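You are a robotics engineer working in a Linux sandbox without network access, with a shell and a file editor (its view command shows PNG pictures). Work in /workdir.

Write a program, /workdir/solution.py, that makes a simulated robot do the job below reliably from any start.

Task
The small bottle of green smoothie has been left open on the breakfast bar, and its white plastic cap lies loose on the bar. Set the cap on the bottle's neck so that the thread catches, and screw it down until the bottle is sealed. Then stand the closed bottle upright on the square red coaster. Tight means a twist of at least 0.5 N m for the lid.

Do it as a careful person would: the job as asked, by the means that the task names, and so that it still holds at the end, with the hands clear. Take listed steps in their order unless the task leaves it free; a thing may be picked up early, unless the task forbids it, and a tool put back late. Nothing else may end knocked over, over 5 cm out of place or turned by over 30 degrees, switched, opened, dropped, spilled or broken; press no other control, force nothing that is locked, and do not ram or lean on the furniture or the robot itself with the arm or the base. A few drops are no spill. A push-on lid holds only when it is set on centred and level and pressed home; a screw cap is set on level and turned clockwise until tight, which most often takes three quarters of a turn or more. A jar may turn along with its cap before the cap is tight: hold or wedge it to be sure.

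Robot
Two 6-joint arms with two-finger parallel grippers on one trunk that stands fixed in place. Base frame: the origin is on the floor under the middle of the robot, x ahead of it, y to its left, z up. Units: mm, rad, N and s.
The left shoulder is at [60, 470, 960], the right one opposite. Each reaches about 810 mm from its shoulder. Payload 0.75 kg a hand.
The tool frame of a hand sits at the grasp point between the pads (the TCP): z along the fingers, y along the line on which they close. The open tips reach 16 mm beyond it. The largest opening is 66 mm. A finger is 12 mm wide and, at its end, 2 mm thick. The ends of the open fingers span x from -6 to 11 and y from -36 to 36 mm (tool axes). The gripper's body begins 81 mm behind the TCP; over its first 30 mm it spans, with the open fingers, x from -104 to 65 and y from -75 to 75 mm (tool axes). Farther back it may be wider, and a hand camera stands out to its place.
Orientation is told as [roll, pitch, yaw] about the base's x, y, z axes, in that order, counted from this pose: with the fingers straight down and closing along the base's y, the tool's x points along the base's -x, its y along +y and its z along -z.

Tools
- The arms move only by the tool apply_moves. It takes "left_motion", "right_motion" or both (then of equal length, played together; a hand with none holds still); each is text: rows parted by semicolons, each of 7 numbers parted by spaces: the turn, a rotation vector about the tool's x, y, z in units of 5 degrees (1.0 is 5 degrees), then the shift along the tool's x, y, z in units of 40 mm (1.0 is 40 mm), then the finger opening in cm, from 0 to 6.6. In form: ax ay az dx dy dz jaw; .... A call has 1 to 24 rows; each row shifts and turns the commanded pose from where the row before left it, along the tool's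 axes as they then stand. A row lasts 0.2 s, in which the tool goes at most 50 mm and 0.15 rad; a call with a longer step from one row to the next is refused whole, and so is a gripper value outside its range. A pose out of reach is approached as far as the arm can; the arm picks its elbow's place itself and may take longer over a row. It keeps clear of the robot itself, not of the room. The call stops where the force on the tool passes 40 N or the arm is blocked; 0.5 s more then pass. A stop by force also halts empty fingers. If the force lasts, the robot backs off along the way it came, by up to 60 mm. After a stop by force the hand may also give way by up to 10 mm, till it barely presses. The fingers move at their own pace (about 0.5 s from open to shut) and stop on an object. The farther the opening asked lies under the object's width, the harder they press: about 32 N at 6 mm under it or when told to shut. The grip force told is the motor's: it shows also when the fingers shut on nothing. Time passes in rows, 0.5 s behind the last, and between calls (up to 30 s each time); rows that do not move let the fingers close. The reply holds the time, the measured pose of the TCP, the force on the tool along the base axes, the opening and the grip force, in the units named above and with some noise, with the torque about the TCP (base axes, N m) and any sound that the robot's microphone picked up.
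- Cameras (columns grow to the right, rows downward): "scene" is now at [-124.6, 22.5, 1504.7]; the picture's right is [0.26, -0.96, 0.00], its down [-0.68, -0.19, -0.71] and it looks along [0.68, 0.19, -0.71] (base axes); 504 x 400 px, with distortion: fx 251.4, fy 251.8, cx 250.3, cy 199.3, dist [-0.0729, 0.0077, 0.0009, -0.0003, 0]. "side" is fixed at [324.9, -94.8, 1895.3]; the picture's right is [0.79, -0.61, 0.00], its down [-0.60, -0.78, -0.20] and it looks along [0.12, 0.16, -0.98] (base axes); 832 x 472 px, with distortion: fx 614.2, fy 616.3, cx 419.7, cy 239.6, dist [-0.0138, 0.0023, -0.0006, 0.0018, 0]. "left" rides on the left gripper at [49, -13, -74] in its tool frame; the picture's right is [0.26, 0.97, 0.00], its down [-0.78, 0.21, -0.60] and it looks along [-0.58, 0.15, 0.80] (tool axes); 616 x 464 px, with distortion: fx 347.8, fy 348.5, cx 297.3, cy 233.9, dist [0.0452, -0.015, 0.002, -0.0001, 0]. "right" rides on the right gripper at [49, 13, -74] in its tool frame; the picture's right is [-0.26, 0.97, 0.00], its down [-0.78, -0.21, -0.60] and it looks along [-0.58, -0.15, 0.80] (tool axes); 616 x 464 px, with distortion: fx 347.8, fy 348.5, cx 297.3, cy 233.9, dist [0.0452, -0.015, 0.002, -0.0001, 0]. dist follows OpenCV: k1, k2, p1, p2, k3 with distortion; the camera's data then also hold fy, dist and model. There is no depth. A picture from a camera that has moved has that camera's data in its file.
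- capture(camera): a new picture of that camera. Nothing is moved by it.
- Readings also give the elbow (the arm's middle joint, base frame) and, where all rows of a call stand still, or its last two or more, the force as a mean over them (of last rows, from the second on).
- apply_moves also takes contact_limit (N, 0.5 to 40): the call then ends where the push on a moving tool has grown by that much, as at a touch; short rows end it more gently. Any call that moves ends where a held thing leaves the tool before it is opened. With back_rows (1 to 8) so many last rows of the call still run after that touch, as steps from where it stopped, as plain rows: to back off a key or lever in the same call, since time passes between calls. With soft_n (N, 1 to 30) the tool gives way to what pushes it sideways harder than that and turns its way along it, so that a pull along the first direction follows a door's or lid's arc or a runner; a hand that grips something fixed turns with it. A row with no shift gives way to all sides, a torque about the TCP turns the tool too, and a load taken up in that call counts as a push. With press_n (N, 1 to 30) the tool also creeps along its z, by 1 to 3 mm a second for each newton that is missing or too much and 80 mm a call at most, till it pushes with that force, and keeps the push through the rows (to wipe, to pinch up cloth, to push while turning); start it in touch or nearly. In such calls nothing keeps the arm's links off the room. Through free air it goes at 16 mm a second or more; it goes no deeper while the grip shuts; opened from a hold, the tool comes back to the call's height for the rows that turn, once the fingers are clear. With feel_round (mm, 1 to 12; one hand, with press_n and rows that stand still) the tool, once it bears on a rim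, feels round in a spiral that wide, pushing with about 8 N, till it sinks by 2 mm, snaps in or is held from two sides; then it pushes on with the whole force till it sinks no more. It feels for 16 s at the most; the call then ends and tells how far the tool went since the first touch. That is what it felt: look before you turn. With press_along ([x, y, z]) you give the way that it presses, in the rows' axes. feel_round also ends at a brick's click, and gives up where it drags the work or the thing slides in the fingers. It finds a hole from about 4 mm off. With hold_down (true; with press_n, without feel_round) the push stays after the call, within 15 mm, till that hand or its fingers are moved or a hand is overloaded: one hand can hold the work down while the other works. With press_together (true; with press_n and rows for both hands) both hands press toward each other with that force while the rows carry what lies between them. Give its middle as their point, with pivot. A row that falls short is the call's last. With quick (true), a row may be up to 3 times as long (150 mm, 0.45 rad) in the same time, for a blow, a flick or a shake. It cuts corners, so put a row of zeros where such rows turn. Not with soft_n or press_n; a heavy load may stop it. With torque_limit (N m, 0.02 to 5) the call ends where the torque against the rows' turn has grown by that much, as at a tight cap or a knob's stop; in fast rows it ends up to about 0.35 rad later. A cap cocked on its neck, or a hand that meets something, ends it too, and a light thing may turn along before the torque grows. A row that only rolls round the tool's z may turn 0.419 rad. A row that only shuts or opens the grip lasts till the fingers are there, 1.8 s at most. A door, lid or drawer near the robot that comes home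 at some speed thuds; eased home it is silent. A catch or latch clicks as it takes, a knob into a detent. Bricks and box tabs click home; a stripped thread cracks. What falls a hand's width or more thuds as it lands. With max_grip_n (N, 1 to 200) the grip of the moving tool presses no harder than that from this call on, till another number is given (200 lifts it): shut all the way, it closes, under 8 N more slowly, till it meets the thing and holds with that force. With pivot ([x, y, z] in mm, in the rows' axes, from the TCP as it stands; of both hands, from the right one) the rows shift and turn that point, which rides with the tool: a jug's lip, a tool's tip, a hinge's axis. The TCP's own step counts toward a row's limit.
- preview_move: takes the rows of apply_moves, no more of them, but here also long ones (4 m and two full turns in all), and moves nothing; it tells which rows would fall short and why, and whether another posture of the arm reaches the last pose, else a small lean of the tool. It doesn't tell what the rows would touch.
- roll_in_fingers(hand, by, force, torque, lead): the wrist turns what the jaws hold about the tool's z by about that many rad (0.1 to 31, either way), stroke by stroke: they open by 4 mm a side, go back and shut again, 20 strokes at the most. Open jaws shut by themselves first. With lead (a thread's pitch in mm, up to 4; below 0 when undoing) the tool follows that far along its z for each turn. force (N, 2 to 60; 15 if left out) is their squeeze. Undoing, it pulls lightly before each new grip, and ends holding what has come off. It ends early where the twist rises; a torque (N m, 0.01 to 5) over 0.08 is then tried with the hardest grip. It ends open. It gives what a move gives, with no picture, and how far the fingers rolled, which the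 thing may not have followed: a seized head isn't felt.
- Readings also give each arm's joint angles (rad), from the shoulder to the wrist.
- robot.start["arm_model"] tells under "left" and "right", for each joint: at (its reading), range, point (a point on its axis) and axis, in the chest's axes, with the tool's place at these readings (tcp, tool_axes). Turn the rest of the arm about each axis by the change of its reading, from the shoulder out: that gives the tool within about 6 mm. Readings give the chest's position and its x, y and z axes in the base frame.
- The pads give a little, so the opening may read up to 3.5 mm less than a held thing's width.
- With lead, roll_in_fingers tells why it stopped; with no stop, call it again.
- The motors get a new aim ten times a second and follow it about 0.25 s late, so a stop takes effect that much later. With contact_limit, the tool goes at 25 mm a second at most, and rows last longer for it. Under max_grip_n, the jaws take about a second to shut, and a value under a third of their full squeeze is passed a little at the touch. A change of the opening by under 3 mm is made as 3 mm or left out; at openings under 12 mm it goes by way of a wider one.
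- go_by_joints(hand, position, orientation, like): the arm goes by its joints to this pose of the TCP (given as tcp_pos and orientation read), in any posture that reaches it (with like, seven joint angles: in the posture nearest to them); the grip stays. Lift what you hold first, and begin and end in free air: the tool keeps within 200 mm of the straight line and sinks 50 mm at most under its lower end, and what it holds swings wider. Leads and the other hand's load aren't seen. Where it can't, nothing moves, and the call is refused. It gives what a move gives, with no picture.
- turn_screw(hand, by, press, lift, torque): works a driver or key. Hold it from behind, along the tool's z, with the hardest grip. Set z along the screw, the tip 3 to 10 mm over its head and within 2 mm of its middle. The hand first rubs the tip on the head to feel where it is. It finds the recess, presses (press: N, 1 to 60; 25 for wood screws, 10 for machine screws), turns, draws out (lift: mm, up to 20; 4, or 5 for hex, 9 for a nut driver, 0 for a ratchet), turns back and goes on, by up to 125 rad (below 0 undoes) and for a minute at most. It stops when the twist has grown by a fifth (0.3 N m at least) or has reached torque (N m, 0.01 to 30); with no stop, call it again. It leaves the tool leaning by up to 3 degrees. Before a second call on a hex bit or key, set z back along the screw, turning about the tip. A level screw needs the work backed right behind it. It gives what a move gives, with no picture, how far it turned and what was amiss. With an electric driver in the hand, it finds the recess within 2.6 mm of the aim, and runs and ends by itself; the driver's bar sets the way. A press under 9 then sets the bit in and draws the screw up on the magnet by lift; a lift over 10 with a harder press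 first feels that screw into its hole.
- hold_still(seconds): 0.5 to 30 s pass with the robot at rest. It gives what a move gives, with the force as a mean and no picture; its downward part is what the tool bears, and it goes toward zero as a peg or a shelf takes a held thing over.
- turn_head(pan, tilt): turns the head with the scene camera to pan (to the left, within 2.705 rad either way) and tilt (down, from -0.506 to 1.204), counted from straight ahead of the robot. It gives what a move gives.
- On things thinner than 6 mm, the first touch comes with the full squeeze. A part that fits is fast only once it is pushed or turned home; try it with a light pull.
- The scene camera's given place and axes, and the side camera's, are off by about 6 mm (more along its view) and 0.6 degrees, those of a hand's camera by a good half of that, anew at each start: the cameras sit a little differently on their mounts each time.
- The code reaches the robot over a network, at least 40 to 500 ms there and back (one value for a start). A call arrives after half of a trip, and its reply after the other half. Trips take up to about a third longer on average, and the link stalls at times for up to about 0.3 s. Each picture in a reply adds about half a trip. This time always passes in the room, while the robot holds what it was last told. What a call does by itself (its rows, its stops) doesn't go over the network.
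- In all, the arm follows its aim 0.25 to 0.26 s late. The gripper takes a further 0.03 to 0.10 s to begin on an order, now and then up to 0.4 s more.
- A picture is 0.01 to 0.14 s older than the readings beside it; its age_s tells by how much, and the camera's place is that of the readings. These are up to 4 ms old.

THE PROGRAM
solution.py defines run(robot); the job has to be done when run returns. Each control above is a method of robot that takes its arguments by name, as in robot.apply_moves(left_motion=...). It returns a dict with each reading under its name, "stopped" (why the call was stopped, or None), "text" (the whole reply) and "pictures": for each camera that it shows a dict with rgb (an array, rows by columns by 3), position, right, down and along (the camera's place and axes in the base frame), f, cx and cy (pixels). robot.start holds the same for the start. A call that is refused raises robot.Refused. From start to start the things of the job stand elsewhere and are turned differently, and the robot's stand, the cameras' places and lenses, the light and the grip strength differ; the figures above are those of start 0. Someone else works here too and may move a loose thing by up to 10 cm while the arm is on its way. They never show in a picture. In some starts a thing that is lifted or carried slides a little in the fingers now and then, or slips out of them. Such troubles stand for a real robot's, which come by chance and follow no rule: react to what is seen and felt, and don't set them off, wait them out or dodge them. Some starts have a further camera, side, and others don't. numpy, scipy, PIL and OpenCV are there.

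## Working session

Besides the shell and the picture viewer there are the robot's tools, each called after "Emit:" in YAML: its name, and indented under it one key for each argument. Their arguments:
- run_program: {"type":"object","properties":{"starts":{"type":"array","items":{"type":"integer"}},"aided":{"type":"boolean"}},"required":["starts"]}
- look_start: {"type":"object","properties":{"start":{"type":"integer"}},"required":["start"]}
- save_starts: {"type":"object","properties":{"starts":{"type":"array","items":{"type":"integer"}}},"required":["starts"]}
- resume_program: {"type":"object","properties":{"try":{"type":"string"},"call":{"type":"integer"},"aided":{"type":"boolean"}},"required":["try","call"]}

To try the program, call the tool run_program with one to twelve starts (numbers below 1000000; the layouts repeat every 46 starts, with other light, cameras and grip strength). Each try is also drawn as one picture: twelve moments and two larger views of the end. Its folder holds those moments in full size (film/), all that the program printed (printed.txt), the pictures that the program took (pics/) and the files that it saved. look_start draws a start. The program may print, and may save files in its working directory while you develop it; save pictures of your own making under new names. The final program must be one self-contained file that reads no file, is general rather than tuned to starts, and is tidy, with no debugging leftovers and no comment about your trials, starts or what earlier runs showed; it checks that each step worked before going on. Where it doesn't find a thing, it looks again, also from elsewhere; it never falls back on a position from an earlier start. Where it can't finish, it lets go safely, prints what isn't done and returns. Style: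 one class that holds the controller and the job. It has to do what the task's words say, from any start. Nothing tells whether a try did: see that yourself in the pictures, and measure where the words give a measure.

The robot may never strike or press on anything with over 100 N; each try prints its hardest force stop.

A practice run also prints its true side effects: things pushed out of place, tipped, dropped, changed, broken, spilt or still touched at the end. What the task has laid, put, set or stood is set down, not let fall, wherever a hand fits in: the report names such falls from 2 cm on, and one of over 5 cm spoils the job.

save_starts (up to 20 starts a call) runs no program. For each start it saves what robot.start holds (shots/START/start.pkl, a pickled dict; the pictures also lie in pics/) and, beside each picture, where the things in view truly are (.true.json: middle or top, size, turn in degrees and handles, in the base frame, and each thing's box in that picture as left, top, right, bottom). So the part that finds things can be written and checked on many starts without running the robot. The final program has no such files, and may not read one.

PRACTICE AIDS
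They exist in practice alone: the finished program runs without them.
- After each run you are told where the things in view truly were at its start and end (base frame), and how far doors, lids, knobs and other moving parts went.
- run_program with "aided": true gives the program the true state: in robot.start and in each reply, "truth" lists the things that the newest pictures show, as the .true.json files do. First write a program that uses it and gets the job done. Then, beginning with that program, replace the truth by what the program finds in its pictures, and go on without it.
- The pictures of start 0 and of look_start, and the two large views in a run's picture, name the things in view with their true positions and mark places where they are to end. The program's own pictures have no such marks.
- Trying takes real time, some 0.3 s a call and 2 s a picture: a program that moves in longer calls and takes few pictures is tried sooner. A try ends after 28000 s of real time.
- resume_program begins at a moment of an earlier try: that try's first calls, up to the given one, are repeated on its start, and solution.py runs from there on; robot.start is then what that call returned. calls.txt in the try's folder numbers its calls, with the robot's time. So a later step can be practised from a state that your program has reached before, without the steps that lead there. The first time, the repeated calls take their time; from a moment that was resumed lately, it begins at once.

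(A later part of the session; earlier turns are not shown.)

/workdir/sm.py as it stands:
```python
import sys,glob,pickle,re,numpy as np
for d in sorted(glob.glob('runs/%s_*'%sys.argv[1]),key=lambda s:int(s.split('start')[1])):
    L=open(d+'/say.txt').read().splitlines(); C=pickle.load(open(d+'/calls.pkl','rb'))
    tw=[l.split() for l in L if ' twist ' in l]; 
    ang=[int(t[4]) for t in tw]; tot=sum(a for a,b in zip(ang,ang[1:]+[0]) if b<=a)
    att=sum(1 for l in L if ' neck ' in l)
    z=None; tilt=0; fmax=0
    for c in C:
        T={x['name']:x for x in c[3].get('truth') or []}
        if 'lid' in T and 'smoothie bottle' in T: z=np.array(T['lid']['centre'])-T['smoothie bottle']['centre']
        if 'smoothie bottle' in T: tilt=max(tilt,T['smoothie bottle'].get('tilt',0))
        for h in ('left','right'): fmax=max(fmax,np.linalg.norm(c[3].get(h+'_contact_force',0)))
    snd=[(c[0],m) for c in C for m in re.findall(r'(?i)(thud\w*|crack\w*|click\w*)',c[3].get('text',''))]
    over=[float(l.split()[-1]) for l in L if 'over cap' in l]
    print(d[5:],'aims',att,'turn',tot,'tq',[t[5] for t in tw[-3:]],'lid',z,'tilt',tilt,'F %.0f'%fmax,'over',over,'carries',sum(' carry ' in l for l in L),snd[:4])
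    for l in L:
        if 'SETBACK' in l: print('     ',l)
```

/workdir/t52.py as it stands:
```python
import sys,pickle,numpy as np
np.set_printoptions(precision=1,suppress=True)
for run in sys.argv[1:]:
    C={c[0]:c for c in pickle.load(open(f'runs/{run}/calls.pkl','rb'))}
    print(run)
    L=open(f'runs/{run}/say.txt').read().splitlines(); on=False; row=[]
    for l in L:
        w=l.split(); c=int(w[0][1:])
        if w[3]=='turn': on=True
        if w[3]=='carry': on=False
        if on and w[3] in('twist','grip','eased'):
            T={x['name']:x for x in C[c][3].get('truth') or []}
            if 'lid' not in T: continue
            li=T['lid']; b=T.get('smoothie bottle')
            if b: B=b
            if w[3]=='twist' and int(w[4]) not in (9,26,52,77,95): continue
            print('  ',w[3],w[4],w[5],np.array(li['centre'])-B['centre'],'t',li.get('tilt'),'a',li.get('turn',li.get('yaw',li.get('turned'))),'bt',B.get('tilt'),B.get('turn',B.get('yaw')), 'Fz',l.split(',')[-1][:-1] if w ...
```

Emit:
run_program:
  starts: [36,37,38,39,40,10,18,116,47,49,51,53]
  aided: true

```text
start 36: the program ran to its end; ended at 483 s after 319 calls; force stops 0; side effects: none; picture: runs/027_start36/film.png
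truly, at the start (base frame, mm): smoothie bottle middle [442.0, 26.0, 989.0], turned 30.0 degrees; coaster middle [682.0, 57.0, 918.0], turned 71.0 degrees; spray bottle trigger middle [402.0, -332.0, 1140.0], turned to -0.0 degrees (shut 0.0, open 20.0); spray bottle middle [370.0, -350.0, 1050.0], turned -150.0 degrees; dish brush middle [430.0, -600.0, 935.0], turned -100.0 degrees; lid middle [430.0, 160.0, 922.0], turned -180.0 degrees; disposer button middle [510.0, -290.0, 928.0], slid to -0.0 (shut 0.0, open 5.0); print button middle [455.0, -127.0, 951.0], slid to -0.0 (shut 0.0, open 2.0); date labeler middle [490.0, -153.0, 940.0], turned -180.0 degrees; filter faucet lever middle [645.0, -290.0, 955.0], turned to -0.0 degrees (shut 0.0, open 50.0)
truly, at the end (base frame, mm): smoothie bottle middle [684.0, 57.0, 995.0], turned 41.0 degrees; coaster middle [682.0, 57.0, 918.0], turned 71.0 degrees; spray bottle trigger middle [402.0, -332.0, 1140.0], turned to -0.0 degrees (shut 0.0, open 20.0); spray bottle middle [370.0, -350.0, 1050.0], turned -150.0 degrees; dish brush middle [430.0, -600.0, 935.0], turned -100.0 degrees; disposer button middle [510.0, -290.0, 928.0], slid to -0.0 (shut 0.0, open 5.0)
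truly, parts that move: spray bottle trigger turns from 0 (shut) to 20 (open) degrees: -0 at the start, -0 to -0 on the way, -0 at the end; disposer button slides from 0 (shut) to 5 (open) mm: -0 at the start, -0 to -0 on the way, -0 at the end; print button slides from 0 (shut) to 2 (open) mm: -0 at the start, -0 to -0 on the way, -0 at the end; filter faucet lever turns from 0 (shut) to 50 (open) degrees: -0 at the start, -0 to -0 on the way, -0 at the end; kitchen scale tare button slides from 0 (shut) to 2 (open) mm: -0 at the start, -0 to -0 on the way, -0 at the end
Done: the cap took 266 degrees and 0.81 N m, and the bottle stands 2 mm from the coaster's middle.
t 483

start 37: the program ran to its end; ended at 547 s after 305 calls; force stops 0; side effects: none; picture: runs/027_start37/film.png
truly, at the start (base frame, mm): smoothie bottle middle [450.0, 95.0, 989.0], turned 22.0 degrees; coaster middle [603.0, 252.0, 918.0], turned -118.0 degrees; spray bottle trigger middle [402.0, -282.0, 1140.0], turned to -0.0 degrees (shut 0.0, open 20.0); spray bottle middle [370.0, -300.0, 1050.0], turned -150.0 degrees; dish brush middle [430.0, -550.0, 935.0], turned -100.0 degrees; lid middle [430.0, 210.0, 922.0], turned -180.0 degrees; disposer button middle [510.0, -240.0, 928.0], slid to -0.0 (shut 0.0, open 5.0); print button middle [455.0, -77.0, 951.0], slid to -0.0 (shut 0.0, open 2.0)
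truly, at the end (base frame, mm): smoothie bottle middle [602.0, 255.0, 995.0], turned 23.0 degrees; coaster middle [603.0, 252.0, 918.0], turned -118.0 degrees; dish brush middle [430.0, -550.0, 935.0], turned -100.0 degrees; spray bottle trigger middle [402.0, -282.0, 1140.0], turned to -0.0 degrees (shut 0.0, open 20.0); spray bottle middle [370.0, -300.0, 1050.0], turned -150.0 degrees
truly, parts that move: spray bottle trigger turns from 0 (shut) to 20 (open) degrees: -0 at the start, -0 to -0 on the way, -0 at the end; disposer button slides from 0 (shut) to 5 (open) mm: -0 at the start, -0 to -0 on the way, -0 at the end; print button slides from 0 (shut) to 2 (open) mm: -0 at the start, -0 to -0 on the way, -0 at the end; filter faucet lever turns from 0 (shut) to 50 (open) degrees: -0 at the start, -0 to -0 on the way, -0 at the end; kitchen scale tare button slides from 0 (shut) to 2 (open) mm: -0 at the start, -0 to -0 on the way, -0 at the end
Done: the cap took 277 degrees and 0.79 N m, and the bottle stands 4 mm from the coaster's middle.
t 547

start 38: the program ran to its end; ended at 634 s after 342 calls; force stops 0; side effects: none; picture: runs/027_start38/film.png
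truly, at the start (base frame, mm): smoothie bottle middle [422.0, -31.0, 989.0], turned 125.0 degrees; coaster middle [583.0, 145.0, 918.0], turned 174.0 degrees; spray bottle trigger middle [402.0, -382.0, 1140.0], turned to -0.0 degrees (shut 0.0, open 20.0); spray bottle middle [370.0, -400.0, 1050.0], turned -150.0 degrees; lid middle [430.0, 110.0, 922.0], turned -180.0 degrees; dish brush middle [430.0, -650.0, 935.0], turned -100.0 degrees; disposer button middle [510.0, -340.0, 928.0], slid to -0.0 (shut 0.0, open 5.0); date labeler middle [490.0, -203.0, 940.0], turned -180.0 degrees; print button middle [455.0, -177.0, 951.0], slid to -0.0 (shut 0.0, open 2.0); filter faucet lever middle [645.0, -340.0, 955.0], turned to -0.0 degrees (shut 0.0, open 50.0)
truly, at the end (base frame, mm): smoothie bottle middle [585.0, 145.0, 995.0], turned 118.0 degrees; coaster middle [583.0, 146.0, 918.0], turned 173.0 degrees; spray bottle trigger middle [402.0, -382.0, 1140.0], turned to -0.0 degrees (shut 0.0, open 20.0); spray bottle middle [370.0, -400.0, 1050.0], turned -150.0 degrees; dish brush middle [430.0, -650.0, 935.0], turned -100.0 degrees; disposer button middle [510.0, -340.0, 928.0], slid to -0.0 (shut 0.0, open 5.0)
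truly, parts that move: spray bottle trigger turns from 0 (shut) to 20 (open) degrees: -0 at the start, -0 to -0 on the way, -0 at the end; disposer button slides from 0 (shut) to 5 (open) mm: -0 at the start, -0 to -0 on the way, -0 at the end; print button slides from 0 (shut) to 2 (open) mm: -0 at the start, -0 to -0 on the way, -0 at the end; filter faucet lever turns from 0 (shut) to 50 (open) degrees: -0 at the start, -0 to -0 on the way, -0 at the end; kitchen scale tare button slides from 0 (shut) to 2 (open) mm: -0 at the start, -0 to -0 on the way, -0 at the end
Done: the cap took 270 degrees and 0.76 N m, and the bottle stands 1 mm from the coaster's middle.
t 634

start 39: the program ran to its end; ended at 825 s after 529 calls; force stops 0; side effects: none; picture: runs/027_start39/film.png
truly, at the start (base frame, mm): smoothie bottle middle [405.0, -132.0, 989.0], turned -128.0 degrees; coaster middle [631.0, -81.0, 918.0], turned -62.0 degrees; print button middle [455.0, -227.0, 951.0], slid to -0.0 (shut 0.0, open 2.0); spray bottle trigger middle [402.0, -432.0, 1140.0], turned to -0.0 degrees (shut 0.0, open 20.0); date labeler middle [490.0, -253.0, 940.0], turned -180.0 degrees; lid middle [430.0, 60.0, 922.0], turned -180.0 degrees; spray bottle middle [370.0, -450.0, 1050.0], turned -150.0 degrees; disposer button middle [510.0, -390.0, 928.0], slid to -0.0 (shut 0.0, open 5.0)
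truly, at the end (base frame, mm): smoothie bottle middle [635.0, -81.0, 995.0], turned -151.0 degrees; coaster middle [631.0, -81.0, 918.0], turned -62.0 degrees; spray bottle trigger middle [402.0, -432.0, 1140.0], turned to -0.0 degrees (shut 0.0, open 20.0); spray bottle middle [370.0, -450.0, 1050.0], turned -150.0 degrees; dish brush middle [430.0, -700.0, 935.0], turned -100.0 degrees; disposer button middle [510.0, -390.0, 928.0], slid to -0.0 (shut 0.0, open 5.0); date labeler middle [490.0, -253.0, 940.0], turned -180.0 degrees; print button middle [455.0, -227.0, 951.0], slid to -0.0 (shut 0.0, open 2.0)
truly, parts that move: print button slides from 0 (shut) to 2 (open) mm: -0 at the start, -0 to -0 on the way, -0 at the end; spray bottle trigger turns from 0 (shut) to 20 (open) degrees: -0 at the start, -0 to -0 on the way, -0 at the end; disposer button slides from 0 (shut) to 5 (open) mm: -0 at the start, -0 to -0 on the way, -0 at the end; filter faucet lever turns from 0 (shut) to 50 (open) degrees: -0 at the start, -0 to -0 on the way, -0 at the end; kitchen scale tare button slides from 0 (shut) to 2 (open) mm: -0 at the start, -0 to -0 on the way, -0 at the end
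Setback: the bottle slides in the fingers.
Setback: the bottle slides in the fingers.
Setback: the bottle slides in the fingers.
Setback: the bottle slides in the fingers.
Setback: the bottle slides in the fingers.
Done: the cap took 358 degrees and 0.82 N m, and the bottle stands 3 mm from the coaster's middle.
t 825

start 40: the program ran to its end; ended at 628 s after 353 calls; force stops 0; side effects: none; picture: runs/027_start40/film.png
truly, at the start (base frame, mm): smoothie bottle middle [395.0, -64.0, 989.0], turned -90.0 degrees; coaster middle [545.0, 7.0, 918.0], turned -127.0 degrees; lid middle [430.0, 60.0, 922.0], turned -180.0 degrees; print button middle [455.0, -227.0, 951.0], slid to -0.0 (shut 0.0, open 2.0); spray bottle trigger middle [402.0, -432.0, 1140.0], turned to -0.0 degrees (shut 0.0, open 20.0); date labeler middle [490.0, -253.0, 940.0], turned -180.0 degrees; spray bottle middle [370.0, -450.0, 1050.0], turned -150.0 degrees; disposer button middle [510.0, -390.0, 928.0], slid to -0.0 (shut 0.0, open 5.0)
truly, at the end (base frame, mm): smoothie bottle middle [544.0, 9.0, 995.0], turned -89.0 degrees; coaster middle [545.0, 7.0, 918.0], turned -127.0 degrees; spray bottle trigger middle [402.0, -432.0, 1140.0], turned to -0.0 degrees (shut 0.0, open 20.0); spray bottle middle [370.0, -450.0, 1050.0], turned -150.0 degrees; dish brush middle [430.0, -700.0, 935.0], turned -100.0 degrees; disposer button middle [510.0, -390.0, 928.0], slid to -0.0 (shut 0.0, open 5.0); date labeler middle [490.0, -253.0, 940.0], turned -180.0 degrees; print button middle [455.0, -227.0, 951.0], slid to -0.0 (shut 0.0, open 2.0)
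truly, parts that move: print button slides from 0 (shut) to 2 (open) mm: -0 at the start, -0 to -0 on the way, -0 at the end; spray bottle trigger turns from 0 (shut) to 20 (open) degrees: -0 at the start, -0 to -0 on the way, -0 at the end; disposer button slides from 0 (shut) to 5 (open) mm: -0 at the start, -0 to -0 on the way, -0 at the end; filter faucet lever turns from 0 (shut) to 50 (open) degrees: -0 at the start, -0 to -0 on the way, -0 at the end; kitchen scale tare button slides from 0 (shut) to 2 (open) mm: -0 at the start, -0 to -0 on the way, -0 at the end
Setback: the bottle slides in the fingers.
Done: the cap took 266 degrees and 0.86 N m, and the bottle stands 4 mm from the coaster's middle.
t 628

start 10: the program ran to its end; ended at 624 s after 388 calls; force stops 0; side effects: none; picture: runs/027_start10/film.png
truly, at the start (base frame, mm): smoothie bottle middle [431.0, -86.0, 989.0], turned 131.0 degrees; coaster middle [595.0, 81.0, 918.0], turned 160.0 degrees; lid middle [430.0, 60.0, 922.0], turned 180.0 degrees; print button middle [455.0, -227.0, 951.0], slid to -0.0 (shut 0.0, open 2.0); spray bottle trigger middle [402.0, -432.0, 1140.0], turned to -0.0 degrees (shut 0.0, open 20.0); date labeler middle [490.0, -253.0, 940.0], turned 180.0 degrees; spray bottle middle [370.0, -450.0, 1050.0], turned -150.0 degrees; disposer button middle [510.0, -390.0, 928.0], slid to -0.0 (shut 0.0, open 5.0)
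truly, at the end (base frame, mm): smoothie bottle middle [600.0, 80.0, 995.0], turned 128.0 degrees; coaster middle [595.0, 81.0, 918.0], turned 160.0 degrees; spray bottle trigger middle [402.0, -432.0, 1140.0], turned to -0.0 degrees (shut 0.0, open 20.0); spray bottle middle [370.0, -450.0, 1050.0], turned -150.0 degrees; dish brush middle [430.0, -700.0, 935.0], turned -100.0 degrees; disposer button middle [510.0, -390.0, 928.0], slid to -0.0 (shut 0.0, open 5.0); date labeler middle [490.0, -253.0, 940.0], turned 180.0 degrees; print button middle [455.0, -227.0, 951.0], slid to -0.0 (shut 0.0, open 2.0)
truly, parts that move: print button slides from 0 (shut) to 2 (open) mm: -0 at the start, -0 to -0 on the way, -0 at the end; spray bottle trigger turns from 0 (shut) to 20 (open) degrees: -0 at the start, -0 to -0 on the way, -0 at the end; disposer button slides from 0 (shut) to 5 (open) mm: -0 at the start, -0 to -0 on the way, -0 at the end; filter faucet lever turns from 0 (shut) to 50 (open) degrees: -0 at the start, -0 to -0 on the way, -0 at the end; kitchen scale tare button slides from 0 (shut) to 2 (open) mm: -0 at the start, -0 to -0 on the way, -0 at the end
Setback: the bottle slides in the fingers.
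Setback: the bottle slides in the fingers.
Done: the cap took 277 degrees and 0.83 N m, and the bottle stands 2 mm from the coaster's middle.
t 624

start 18: the program ran to its end; ended at 448 s after 312 calls; force stops 0; side effects: none; picture: runs/027_start18/film.png
truly, at the start (base frame, mm): smoothie bottle middle [441.0, 28.0, 989.0], turned 126.0 degrees; coaster middle [618.0, 10.0, 918.0], turned -78.0 degrees; spray bottle trigger middle [452.0, -382.0, 1140.0], turned to -0.0 degrees (shut 0.0, open 20.0); spray bottle middle [420.0, -400.0, 1050.0], turned -150.0 degrees; lid middle [480.0, 110.0, 922.0], turned -180.0 degrees; dish brush middle [480.0, -650.0, 935.0], turned -100.0 degrees; disposer button middle [560.0, -340.0, 928.0], slid to -0.0 (shut 0.0, open 5.0); date labeler middle [540.0, -203.0, 940.0], turned -180.0 degrees; print button middle [505.0, -177.0, 951.0], slid to -0.0 (shut 0.0, open 2.0)
truly, at the end (base frame, mm): smoothie bottle middle [618.0, 10.0, 995.0], turned 134.0 degrees; coaster middle [618.0, 10.0, 918.0], turned -78.0 degrees; spray bottle trigger middle [452.0, -382.0, 1140.0], turned to -0.0 degrees (shut 0.0, open 20.0); spray bottle middle [420.0, -400.0, 1050.0], turned -150.0 degrees; dish brush middle [480.0, -650.0, 935.0], turned -100.0 degrees
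truly, parts that move: spray bottle trigger turns from 0 (shut) to 20 (open) degrees: -0 at the start, -0 to -0 on the way, -0 at the end; disposer button slides from 0 (shut) to 5 (open) mm: -0 at the start, -0 to -0 on the way, -0 at the end; print button slides from 0 (shut) to 2 (open) mm: -0 at the start, -0 to -0 on the way, -0 at the end; filter faucet lever turns from 0 (shut) to 50 (open) degrees: -0 at the start, -0 to -0 on the way, -0 at the end; kitchen scale tare button slides from 0 (shut) to 2 (open) mm: -0 at the start, -0 to -0 on the way, -0 at the end
Done: the cap took 277 degrees and 0.84 N m, and the bottle stands 1 mm from the coaster's middle.
t 448

start 116: the program ran to its end; ended at 453 s after 313 calls; force stops 0; side effects: none; picture: runs/027_start116/film.png
truly, at the start (base frame, mm): smoothie bottle middle [511.0, 82.0, 989.0], turned 78.0 degrees; coaster middle [526.0, 276.0, 918.0], turned -75.0 degrees; spray bottle trigger middle [402.0, -282.0, 1140.0], turned to -0.0 degrees (shut 0.0, open 20.0); spray bottle middle [370.0, -300.0, 1050.0], turned -150.0 degrees; dish brush middle [430.0, -550.0, 935.0], turned -100.0 degrees; lid middle [430.0, 210.0, 922.0], turned -180.0 degrees; disposer button middle [510.0, -240.0, 928.0], slid to -0.0 (shut 0.0, open 5.0); print button middle [455.0, -77.0, 951.0], slid to -0.0 (shut 0.0, open 2.0); date labeler middle [490.0, -103.0, 940.0], turned -180.0 degrees
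truly, at the end (base frame, mm): smoothie bottle middle [528.0, 275.0, 995.0], turned 79.0 degrees; coaster middle [526.0, 276.0, 918.0], turned -74.0 degrees; dish brush middle [430.0, -550.0, 935.0], turned -100.0 degrees; spray bottle trigger middle [402.0, -282.0, 1140.0], turned to -0.0 degrees (shut 0.0, open 20.0); spray bottle middle [370.0, -300.0, 1050.0], turned -150.0 degrees; lid middle [528.0, 275.0, 1065.0], turned -58.0 degrees
truly, parts that move: spray bottle trigger turns from 0 (shut) to 20 (open) degrees: -0 at the start, -0 to -0 on the way, -0 at the end; disposer button slides from 0 (shut) to 5 (open) mm: -0 at the start, -0 to -0 on the way, -0 at the end; print button slides from 0 (shut) to 2 (open) mm: -0 at the start, -0 to -0 on the way, -0 at the end; filter faucet lever turns from 0 (shut) to 50 (open) degrees: -0 at the start, -0 to -0 on the way, -0 at the end; kitchen scale tare button slides from 0 (shut) to 2 (open) mm: -0 at the start, -0 to -0 on the way, -0 at the end
Done: the cap took 266 degrees and 0.91 N m, and the bottle stands 2 mm from the coaster's middle.
t 452

start 47: the program ran to its end; ended at 598 s after 370 calls; force stops 0; side effects: none; picture: runs/027_start47/film.png
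truly, at the start (base frame, mm): smoothie bottle middle [533.0, 102.0, 989.0], turned 106.0 degrees; coaster middle [564.0, 6.0, 918.0], turned 88.0 degrees; spray bottle trigger middle [402.0, -332.0, 1140.0], turned to -0.0 degrees (shut 0.0, open 20.0); spray bottle middle [370.0, -350.0, 1050.0], turned -150.0 degrees; dish brush middle [430.0, -600.0, 935.0], turned -100.0 degrees; lid middle [430.0, 160.0, 922.0], turned -180.0 degrees; disposer button middle [510.0, -290.0, 928.0], slid to -0.0 (shut 0.0, open 5.0); print button middle [455.0, -127.0, 951.0], slid to -0.0 (shut 0.0, open 2.0); date labeler middle [490.0, -153.0, 940.0], turned -180.0 degrees; filter faucet lever middle [645.0, -290.0, 955.0], turned to -0.0 degrees (shut 0.0, open 50.0)
truly, at the end (base frame, mm): smoothie bottle middle [564.0, 8.0, 995.0], turned 102.0 degrees; coaster middle [564.0, 7.0, 918.0], turned 88.0 degrees; spray bottle trigger middle [402.0, -332.0, 1140.0], turned to -0.0 degrees (shut 0.0, open 20.0); spray bottle middle [370.0, -350.0, 1050.0], turned -150.0 degrees; dish brush middle [430.0, -600.0, 935.0], turned -100.0 degrees; disposer button middle [510.0, -290.0, 928.0], slid to -0.0 (shut 0.0, open 5.0)
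truly, parts that move: spray bottle trigger turns from 0 (shut) to 20 (open) degrees: -0 at the start, -0 to -0 on the way, -0 at the end; disposer button slides from 0 (shut) to 5 (open) mm: -0 at the start, -0 to -0 on the way, -0 at the end; print button slides from 0 (shut) to 2 (open) mm: -0 at the start, -0 to -0 on the way, -0 at the end; filter faucet lever turns from 0 (shut) to 50 (open) degrees: -0 at the start, -0 to -0 on the way, -0 at the end; kitchen scale tare button slides from 0 (shut) to 2 (open) mm: -0 at the start, -0 to -0 on the way, -0 at the end
inject bottle25
Setback: the bottle isn't in front of the fingers.
Done: the cap took 309 degrees and 0.76 N m, and the bottle stands 3 mm from the coaster's middle.
t 598

start 49: the program ran to its end; ended at 632 s after 378 calls; force stops 0; side effects: none; picture: runs/027_start49/film.png
truly, at the start (base frame, mm): smoothie bottle middle [555.0, -140.0, 989.0], turned 25.0 degrees; coaster middle [666.0, -84.0, 918.0], turned 147.0 degrees; print button middle [455.0, -327.0, 951.0], slid to -0.0 (shut 0.0, open 2.0); spray bottle trigger middle [402.0, -532.0, 1140.0], turned to -0.0 degrees (shut 0.0, open 20.0); lid middle [430.0, -40.0, 922.0], turned -180.0 degrees; date labeler middle [490.0, -353.0, 940.0], turned -180.0 degrees; spray bottle middle [370.0, -550.0, 1050.0], turned -150.0 degrees; disposer button middle [510.0, -490.0, 928.0], slid to -0.0 (shut 0.0, open 5.0)
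truly, at the end (base frame, mm): smoothie bottle middle [672.0, -82.0, 995.0], turned 24.0 degrees; coaster middle [666.0, -84.0, 918.0], turned 147.0 degrees; spray bottle trigger middle [402.0, -532.0, 1140.0], turned to -0.0 degrees (shut 0.0, open 20.0); spray bottle middle [370.0, -550.0, 1050.0], turned -150.0 degrees; disposer button middle [510.0, -490.0, 928.0], slid to -0.0 (shut 0.0, open 5.0); print button middle [455.0, -327.0, 951.0], slid to -0.0 (shut 0.0, open 2.0); date labeler middle [490.0, -353.0, 940.0], turned -180.0 degrees; dish brush middle [430.0, -800.0, 935.0], turned -100.0 degrees
truly, parts that move: print button slides from 0 (shut) to 2 (open) mm: -0 at the start, -0 to -0 on the way, -0 at the end; spray bottle trigger turns from 0 (shut) to 20 (open) degrees: -0 at the start, -0 to -0 on the way, -0 at the end; disposer button slides from 0 (shut) to 5 (open) mm: -0 at the start, -0 to -0 on the way, -0 at the end; filter faucet lever turns from 0 (shut) to 50 (open) degrees: -0 at the start, -0 to -0 on the way, -0 at the end; kitchen scale tare button slides from 0 (shut) to 2 (open) mm: -0 at the start, -0 to -0 on the way, -0 at the end
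inject coaster70
Setback: the coaster has been moved.
Done: the cap took 280 degrees and 0.80 N m, and the bottle stands 4 mm from the coaster's middle.
t 632

start 51: the program ran to its end; ended at 507 s after 323 calls; force stops 0; side effects: none; picture: runs/027_start51/film.png
truly, at the start (base frame, mm): smoothie bottle middle [467.0, 99.0, 989.0], turned -20.0 degrees; coaster middle [611.0, 199.0, 918.0], turned -152.0 degrees; spray bottle trigger middle [452.0, -282.0, 1140.0], turned to -0.0 degrees (shut 0.0, open 20.0); spray bottle middle [420.0, -300.0, 1050.0], turned -150.0 degrees; dish brush middle [480.0, -550.0, 935.0], turned -100.0 degrees; lid middle [480.0, 210.0, 922.0], turned -180.0 degrees; disposer button middle [560.0, -240.0, 928.0], slid to -0.0 (shut 0.0, open 5.0)
truly, at the end (base frame, mm): smoothie bottle middle [609.0, 194.0, 995.0], turned -25.0 degrees; coaster middle [611.0, 199.0, 918.0], turned -153.0 degrees; spray bottle middle [420.0, -300.0, 1050.0], turned -150.0 degrees; dish brush middle [480.0, -550.0, 935.0], turned -100.0 degrees; spray bottle trigger middle [452.0, -282.0, 1140.0], turned to -0.0 degrees (shut 0.0, open 20.0)
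truly, parts that move: spray bottle trigger turns from 0 (shut) to 20 (open) degrees: -0 at the start, -0 to -0 on the way, -0 at the end; disposer button slides from 0 (shut) to 5 (open) mm: -0 at the start, -0 to -0 on the way, -0 at the end; print button slides from 0 (shut) to 2 (open) mm: -0 at the start, -0 to -0 on the way, -0 at the end; filter faucet lever turns from 0 (shut) to 50 (open) degrees: -0 at the start, -0 to -0 on the way, -0 at the end; kitchen scale tare button slides from 0 (shut) to 2 (open) mm: -0 at the start, -0 to -0 on the way, -0 at the end
inject coaster25
Done: the cap took 361 degrees and 0.79 N m, and the bottle stands 7 mm from the coaster's middle.
t 507

start 53: the program ran to its end; ended at 578 s after 330 calls; force stops 0; side effects: none; picture: runs/027_start53/film.png
truly, at the start (base frame, mm): smoothie bottle middle [384.0, 19.0, 989.0], turned -114.0 degrees; coaster middle [602.0, -3.0, 918.0], turned 111.0 degrees; spray bottle trigger middle [402.0, -332.0, 1140.0], turned to -0.0 degrees (shut 0.0, open 20.0); spray bottle middle [370.0, -350.0, 1050.0], turned -150.0 degrees; lid middle [430.0, 160.0, 922.0], turned -180.0 degrees; dish brush middle [430.0, -600.0, 935.0], turned -100.0 degrees; disposer button middle [510.0, -290.0, 928.0], slid to -0.0 (shut 0.0, open 5.0); print button middle [455.0, -127.0, 951.0], slid to -0.0 (shut 0.0, open 2.0); date labeler middle [490.0, -153.0, 940.0], turned -180.0 degrees; filter faucet lever middle [645.0, -290.0, 955.0], turned to -0.0 degrees (shut 0.0, open 50.0)
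truly, at the end (base frame, mm): smoothie bottle middle [603.0, -1.0, 995.0], turned -113.0 degrees; coaster middle [602.0, -3.0, 918.0], turned 111.0 degrees; spray bottle trigger middle [402.0, -332.0, 1140.0], turned to -0.0 degrees (shut 0.0, open 20.0); spray bottle middle [370.0, -350.0, 1050.0], turned -150.0 degrees; dish brush middle [430.0, -600.0, 935.0], turned -100.0 degrees; disposer button middle [510.0, -290.0, 928.0], slid to -0.0 (shut 0.0, open 5.0)
truly, parts that move: spray bottle trigger turns from 0 (shut) to 20 (open) degrees: -0 at the start, -0 to -0 on the way, -0 at the end; disposer button slides from 0 (shut) to 5 (open) mm: -0 at the start, -0 to -0 on the way, -0 at the end; print button slides from 0 (shut) to 2 (open) mm: -0 at the start, -0 to -0 on the way, -0 at the end; filter faucet lever turns from 0 (shut) to 50 (open) degrees: -0 at the start, -0 to -0 on the way, -0 at the end; kitchen scale tare button slides from 0 (shut) to 2 (open) mm: -0 at the start, -0 to -0 on the way, -0 at the end
inject droplow
Setback: the cap isn't between the fingers.
Setback: the bottle isn't seen at its place.
Done: the cap took 270 degrees and 0.76 N m, and the bottle stands 6 mm from the coaster's middle.
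t 578
```

```bash
cd /workdir; python3 sm.py 027 | cut -c1-170; grep -h -A4 DOUBT runs/027_*/say.txt | grep note | cut -c1-100 | head -24; python3 t52.py 027_start39 027_start51 | grep -v "grip right 6\|eased" | awk '/^027/{n=0} {n++; if(n<12)print}'; grep -h pushed runs/027_start39/say.txt runs/027_start51/say.txt runs/027_start36/say.txt; grep -B8 -A3 SETBACK runs/027_start53/say.txt | tail -14 | cut -c1-150
```

```text
027_start10 aims 2 turn 278 tq ['0.55', '0.70', '0.83'] lid [ 0.  0. 70.] tilt 3 F 24 over [2.73, 1.97, 1.94, 1.97] carries 4 []
      c54 p20 100s SETBACK the bottle slides in the fingers
      c300 p63 485s SETBACK the bottle slides in the fingers
027_start18 aims 2 turn 278 tq ['0.62', '0.63', '0.84'] lid [ 0.  0. 70.] tilt 2 F 26 over [2.5, 1.88, 1.76, 1.92] carries 2 []
027_start36 aims 2 turn 267 tq ['0.66', '0.70', '0.81'] lid [ 0.  0. 70.] tilt 1 F 25 over [1.83, 2.06, 1.81, 1.78] carries 2 []
027_start37 aims 2 turn 278 tq ['0.52', '0.62', '0.79'] lid [ 1.  0. 70.] tilt 1 F 24 over [2.69, 1.88, 1.67, 1.78] carries 2 []
027_start38 aims 3 turn 271 tq ['0.63', '0.75', '0.76'] lid [ 0.  0. 70.] tilt 4 F 24 over [2.38, 1.92, 1.25, 1.5] carries 2 []
027_start39 aims 2 turn 359 tq ['0.60', '0.68', '0.82'] lid [ 0.  0. 70.] tilt 4 F 31 over [2.04, 1.74, 1.78, 1.9, 1.94] carries 7 []
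      c51 p19 95s SETBACK the bottle slides in the fingers
      c92 p29 156s SETBACK the bottle slides in the fingers
      c126 p36 214s SETBACK the bottle slides in the fingers
      c159 p43 266s SETBACK the bottle slides in the fingers
      c205 p55 334s SETBACK the bottle slides in the fingers
027_start40 aims 2 turn 267 tq ['0.67', '0.71', '0.86'] lid [ 0.  0. 70.] tilt 1 F 25 over [2.66, 2.01, 1.94, 1.99] carries 3 []
      c50 p17 107s SETBACK the bottle slides in the fingers
027_start47 aims 2 turn 311 tq ['0.69', '0.59', '0.76'] lid [ 0.  0. 70.] tilt 3 F 27 over [2.01, 2.08, 1.85, 1.83, 1.9] carries 3 []
      c34 p13 83s SETBACK the bottle isn't in front of the fingers
027_start49 aims 2 turn 281 tq ['0.60', '0.70', '0.80'] lid [ 0.  0. 70.] tilt 2 F 27 over [2.55, 2.2, 2.27, 2.34] carries 3 []
      c294 p66 478s SETBACK the coaster has been moved
027_start51 aims 2 turn 362 tq ['0.67', '0.70', '0.79'] lid [ 0.  0. 70.] tilt 2 F 26 over [2.36, 1.76, 1.6, 1.5, 1.67] carries 2 []
027_start53 aims 2 turn 271 tq ['0.65', '0.73', '0.76'] lid [ 0.  0. 70.] tilt 1 F 26 over [2.43, 2.36, 1.88, 1.81, 1.92] carries 2 []
      c102 p28 182s SETBACK the cap isn't between the fingers
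      c328 p71 570s SETBACK the bottle isn't seen at its place
027_start116 aims 2 turn 267 tq ['0.71', '0.73', '0.91'] lid [ 0.  0. 70.] tilt 2 F 27 over [2.06, 1.83, 1.62, 1.67] carries 2 []
c385 p84 616s note left bottle [598.86  78.64] capped err [-1.14 -1.36]
c387 p85 619s note left coaster [599.53  77.04] capped err [ 4.53 -3.96]
c310 p65 445s note left bottle [528.57 271.51] capped err [ 0.57 -3.49]
c312 p66 449s note left coaster [528.46 273.41] capped err [ 2.46 -2.59]
c309 p66 439s note left bottle [615.49  12.36] capped err [-2.51  2.36]
c311 p67 443s note left coaster [616.56  12.54] capped err [-1.44  2.54]
c316 p69 475s note left bottle [675.53  52.35] capped err [-8.47 -4.65]
c318 p70 478s note left coaster [673.29  52.96] capped err [-8.71 -4.04]
c302 p66 539s note left bottle [587.82 257.68] capped err [-14.18   2.68]
c304 p67 542s note left coaster [591.44 255.14] capped err [-11.56   3.14]
c526 p112 816s note right bottle [628.8  -84.14] capped err [-6.2  -3.14]
c528 p113 819s note right coaster [628.01 -81.61] capped err [-2.99 -0.61]
c350 p73 618s note left bottle [541.     9.12] capped err [-3.    0.12]
c352 p74 622s note left coaster [542.08   4.8 ] capped err [-2.92 -2.2 ]
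c363 p78 581s note left bottle NOT SEEN capped 
c365 p79 585s note left bottle NOT SEEN capped 
c375 p85 623s note right bottle [671.19 -87.04] capped err [-0.81 -5.04]
c377 p86 627s note right coaster [667.68 -89.08] capped err [ 1.68 -5.08]
c320 p61 499s note left bottle [606.66 192.83] capped err [-2.34 -1.17]
c322 p62 502s note left coaster [612.26 197.56] capped err [ 1.26 -1.44]
c324 p69 563s note right bottle NOT SEEN capped 
c326 p70 567s note right bottle NOT SEEN capped 
027_start39
   grip right 0.00 [ 0.  0. 73.] t 0 a -174.0 bt 0 -136.0 Fz 
   grip left 0.00 [ 0.  1. 73.] t 0 a -173.0 bt 0 -136.0 Fz 
   twist 9 0.03 [ 0.  0. 73.] t 1 a 178.0 bt 0 -136.0 Fz  0.6
   twist 26 0.03 [ 0.  0. 74.] t 1 a 161.0 bt 0 -136.0 Fz  0.3
   twist 52 0.09 [ 0.  1. 75.] t 1 a 135.0 bt 0 -136.0 Fz  -2.1
   twist 77 0.05 [ 0.  1. 76.] t 1 a 110.0 bt 0 -136.0 Fz  3.3
   twist 95 0.03 [ 0.  1. 75.] t 0 a 92.0 bt 0 -136.0 Fz  2.5
   grip left 6.60 [ 0.  0. 73.] t 0 a 92.0 bt 0 -136.0 Fz 
   grip left 0.00 [ 0.  0. 73.] t 0 a 93.0 bt 0 -136.0 Fz 
   twist 9 0.08 [ 0.  1. 73.] t 0 a 84.0 bt 0 -136.0 Fz  3.3
027_start51
   grip right 0.00 [ 0.  0. 73.] t 0 a 160.0 bt 0 -21.0 Fz 
   grip left 0.00 [ 0.  0. 73.] t 0 a 160.0 bt 0 -21.0 Fz 
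   twist 9 0.07 [ 0.  0. 73.] t 0 a 151.0 bt 0 -21.0 Fz  10.0
   twist 26 0.05 [ 0.  0. 73.] t 0 a 146.0 bt 0 -21.0 Fz  5.8
   twist 52 0.06 [ 0.  1. 74.] t 1 a 120.0 bt 0 -21.0 Fz  4.1
   twist 77 0.06 [ 0.  1. 74.] t 1 a 94.0 bt 0 -20.0 Fz  -0.9
   twist 95 0.03 [ 0.  1. 75.] t 1 a 77.0 bt 1 -20.0 Fz  -1.2
   grip left 6.60 [ 0.  1. 73.] t 0 a 77.0 bt 0 -20.0 Fz 
   grip left 0.00 [ 0.  0. 73.] t 0 a 77.0 bt 0 -20.0 Fz 
   twist 9 0.08 [ 0.  0. 73.] t 0 a 68.0 bt 0 -20.0 Fz  -0.3
c349 p78 557s pushed [ 0.2   0.21 -0.22] [12.9, -16.7, 8.3] T [0. 1. 0.] t1 b0 t0
c370 p79 594s pushed [-0.19  0.51 -0.3 ] [11.8, -15.6, 10.9] T [0. 1. 0.] t0 b0 t0
c391 p80 630s pushed [-0.1   0.1  -0.01] [11.1, -15.8, 7.8] T [ 0.  0. -1.] t0 b0 t0
c416 p81 671s pushed [-0.88  0.71  0.29] [6.9, -9.5, 3.0] T [ 0.  1. -2.] t1 b0 t1
c152 p35 240s pushed [-0.1  0.2  0. ] [11.3, -13.4, 6.9] T [0. 0. 0.] t0 b0 t0
c173 p36 277s pushed [-0.2   0.09 -0.07] [14.0, -16.0, 9.9] T [0. 0. 0.] t0 b0 t0
c195 p37 314s pushed [-0.41  0.39  0.03] [16.0, -17.8, 9.6] T [ 0.  0. -1.] t0 b0 t0
c217 p38 353s pushed [0. 0. 0.] [11.4, -12.5, 7.3] T [ 0.  0. -2.] t0 b0 t0
c154 p37 242s pushed [-0.    0.1  -0.01] [10.7, -15.6, 8.4] T [0. 0. 0.] t0 b0 t0
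c178 p38 283s pushed [-0.21  0.1  -0.09] [6.6, -11.1, 18.3] T [ 0.  0. -1.] t0 b0 t0
c202 p39 323s pushed [-0.11  0.1  -0.  ] [-3.2, 4.1, 4.9] T [ 0.  0. -2.] t0 b0 t0
c105 p28 190s overflow left [0.49 0.   0.   0.   0.   0.24]
--
c322 p68 555s map shift [-2.6   1.69  0.  ] bar 915.1
c322 p68 555s DOUBT 5.81
c323 p68 563s travel right lack 0 [ 421. -169. 1230.] err [-1.  3. -1.]
c324 p69 563s note right bottle NOT SEEN capped 
c325 p69 567s travel right lack 0 [ 419. -187. 1220.] err [-1.  1.  0.]
c326 p70 567s note right bottle NOT SEEN capped 
c327 p70 570s travel right lack 0 [ 406. -157. 1227.] err [-3.  0. -2.]
c328 p71 570s note right bottle NOT SEEN capped 
c328 p71 570s SETBACK the bottle isn't seen at its place
c329 p71 578s travel right lack 0 [ 220. -540. 1160.] err [-0.  1. -1.]
c330 p72 578s note scene bottle [605.24  -0.44] capped err [2.24 0.56]
c330 p72 578s note scene coaster [590.36  -0.19] capped err [-11.64   2.81]
```

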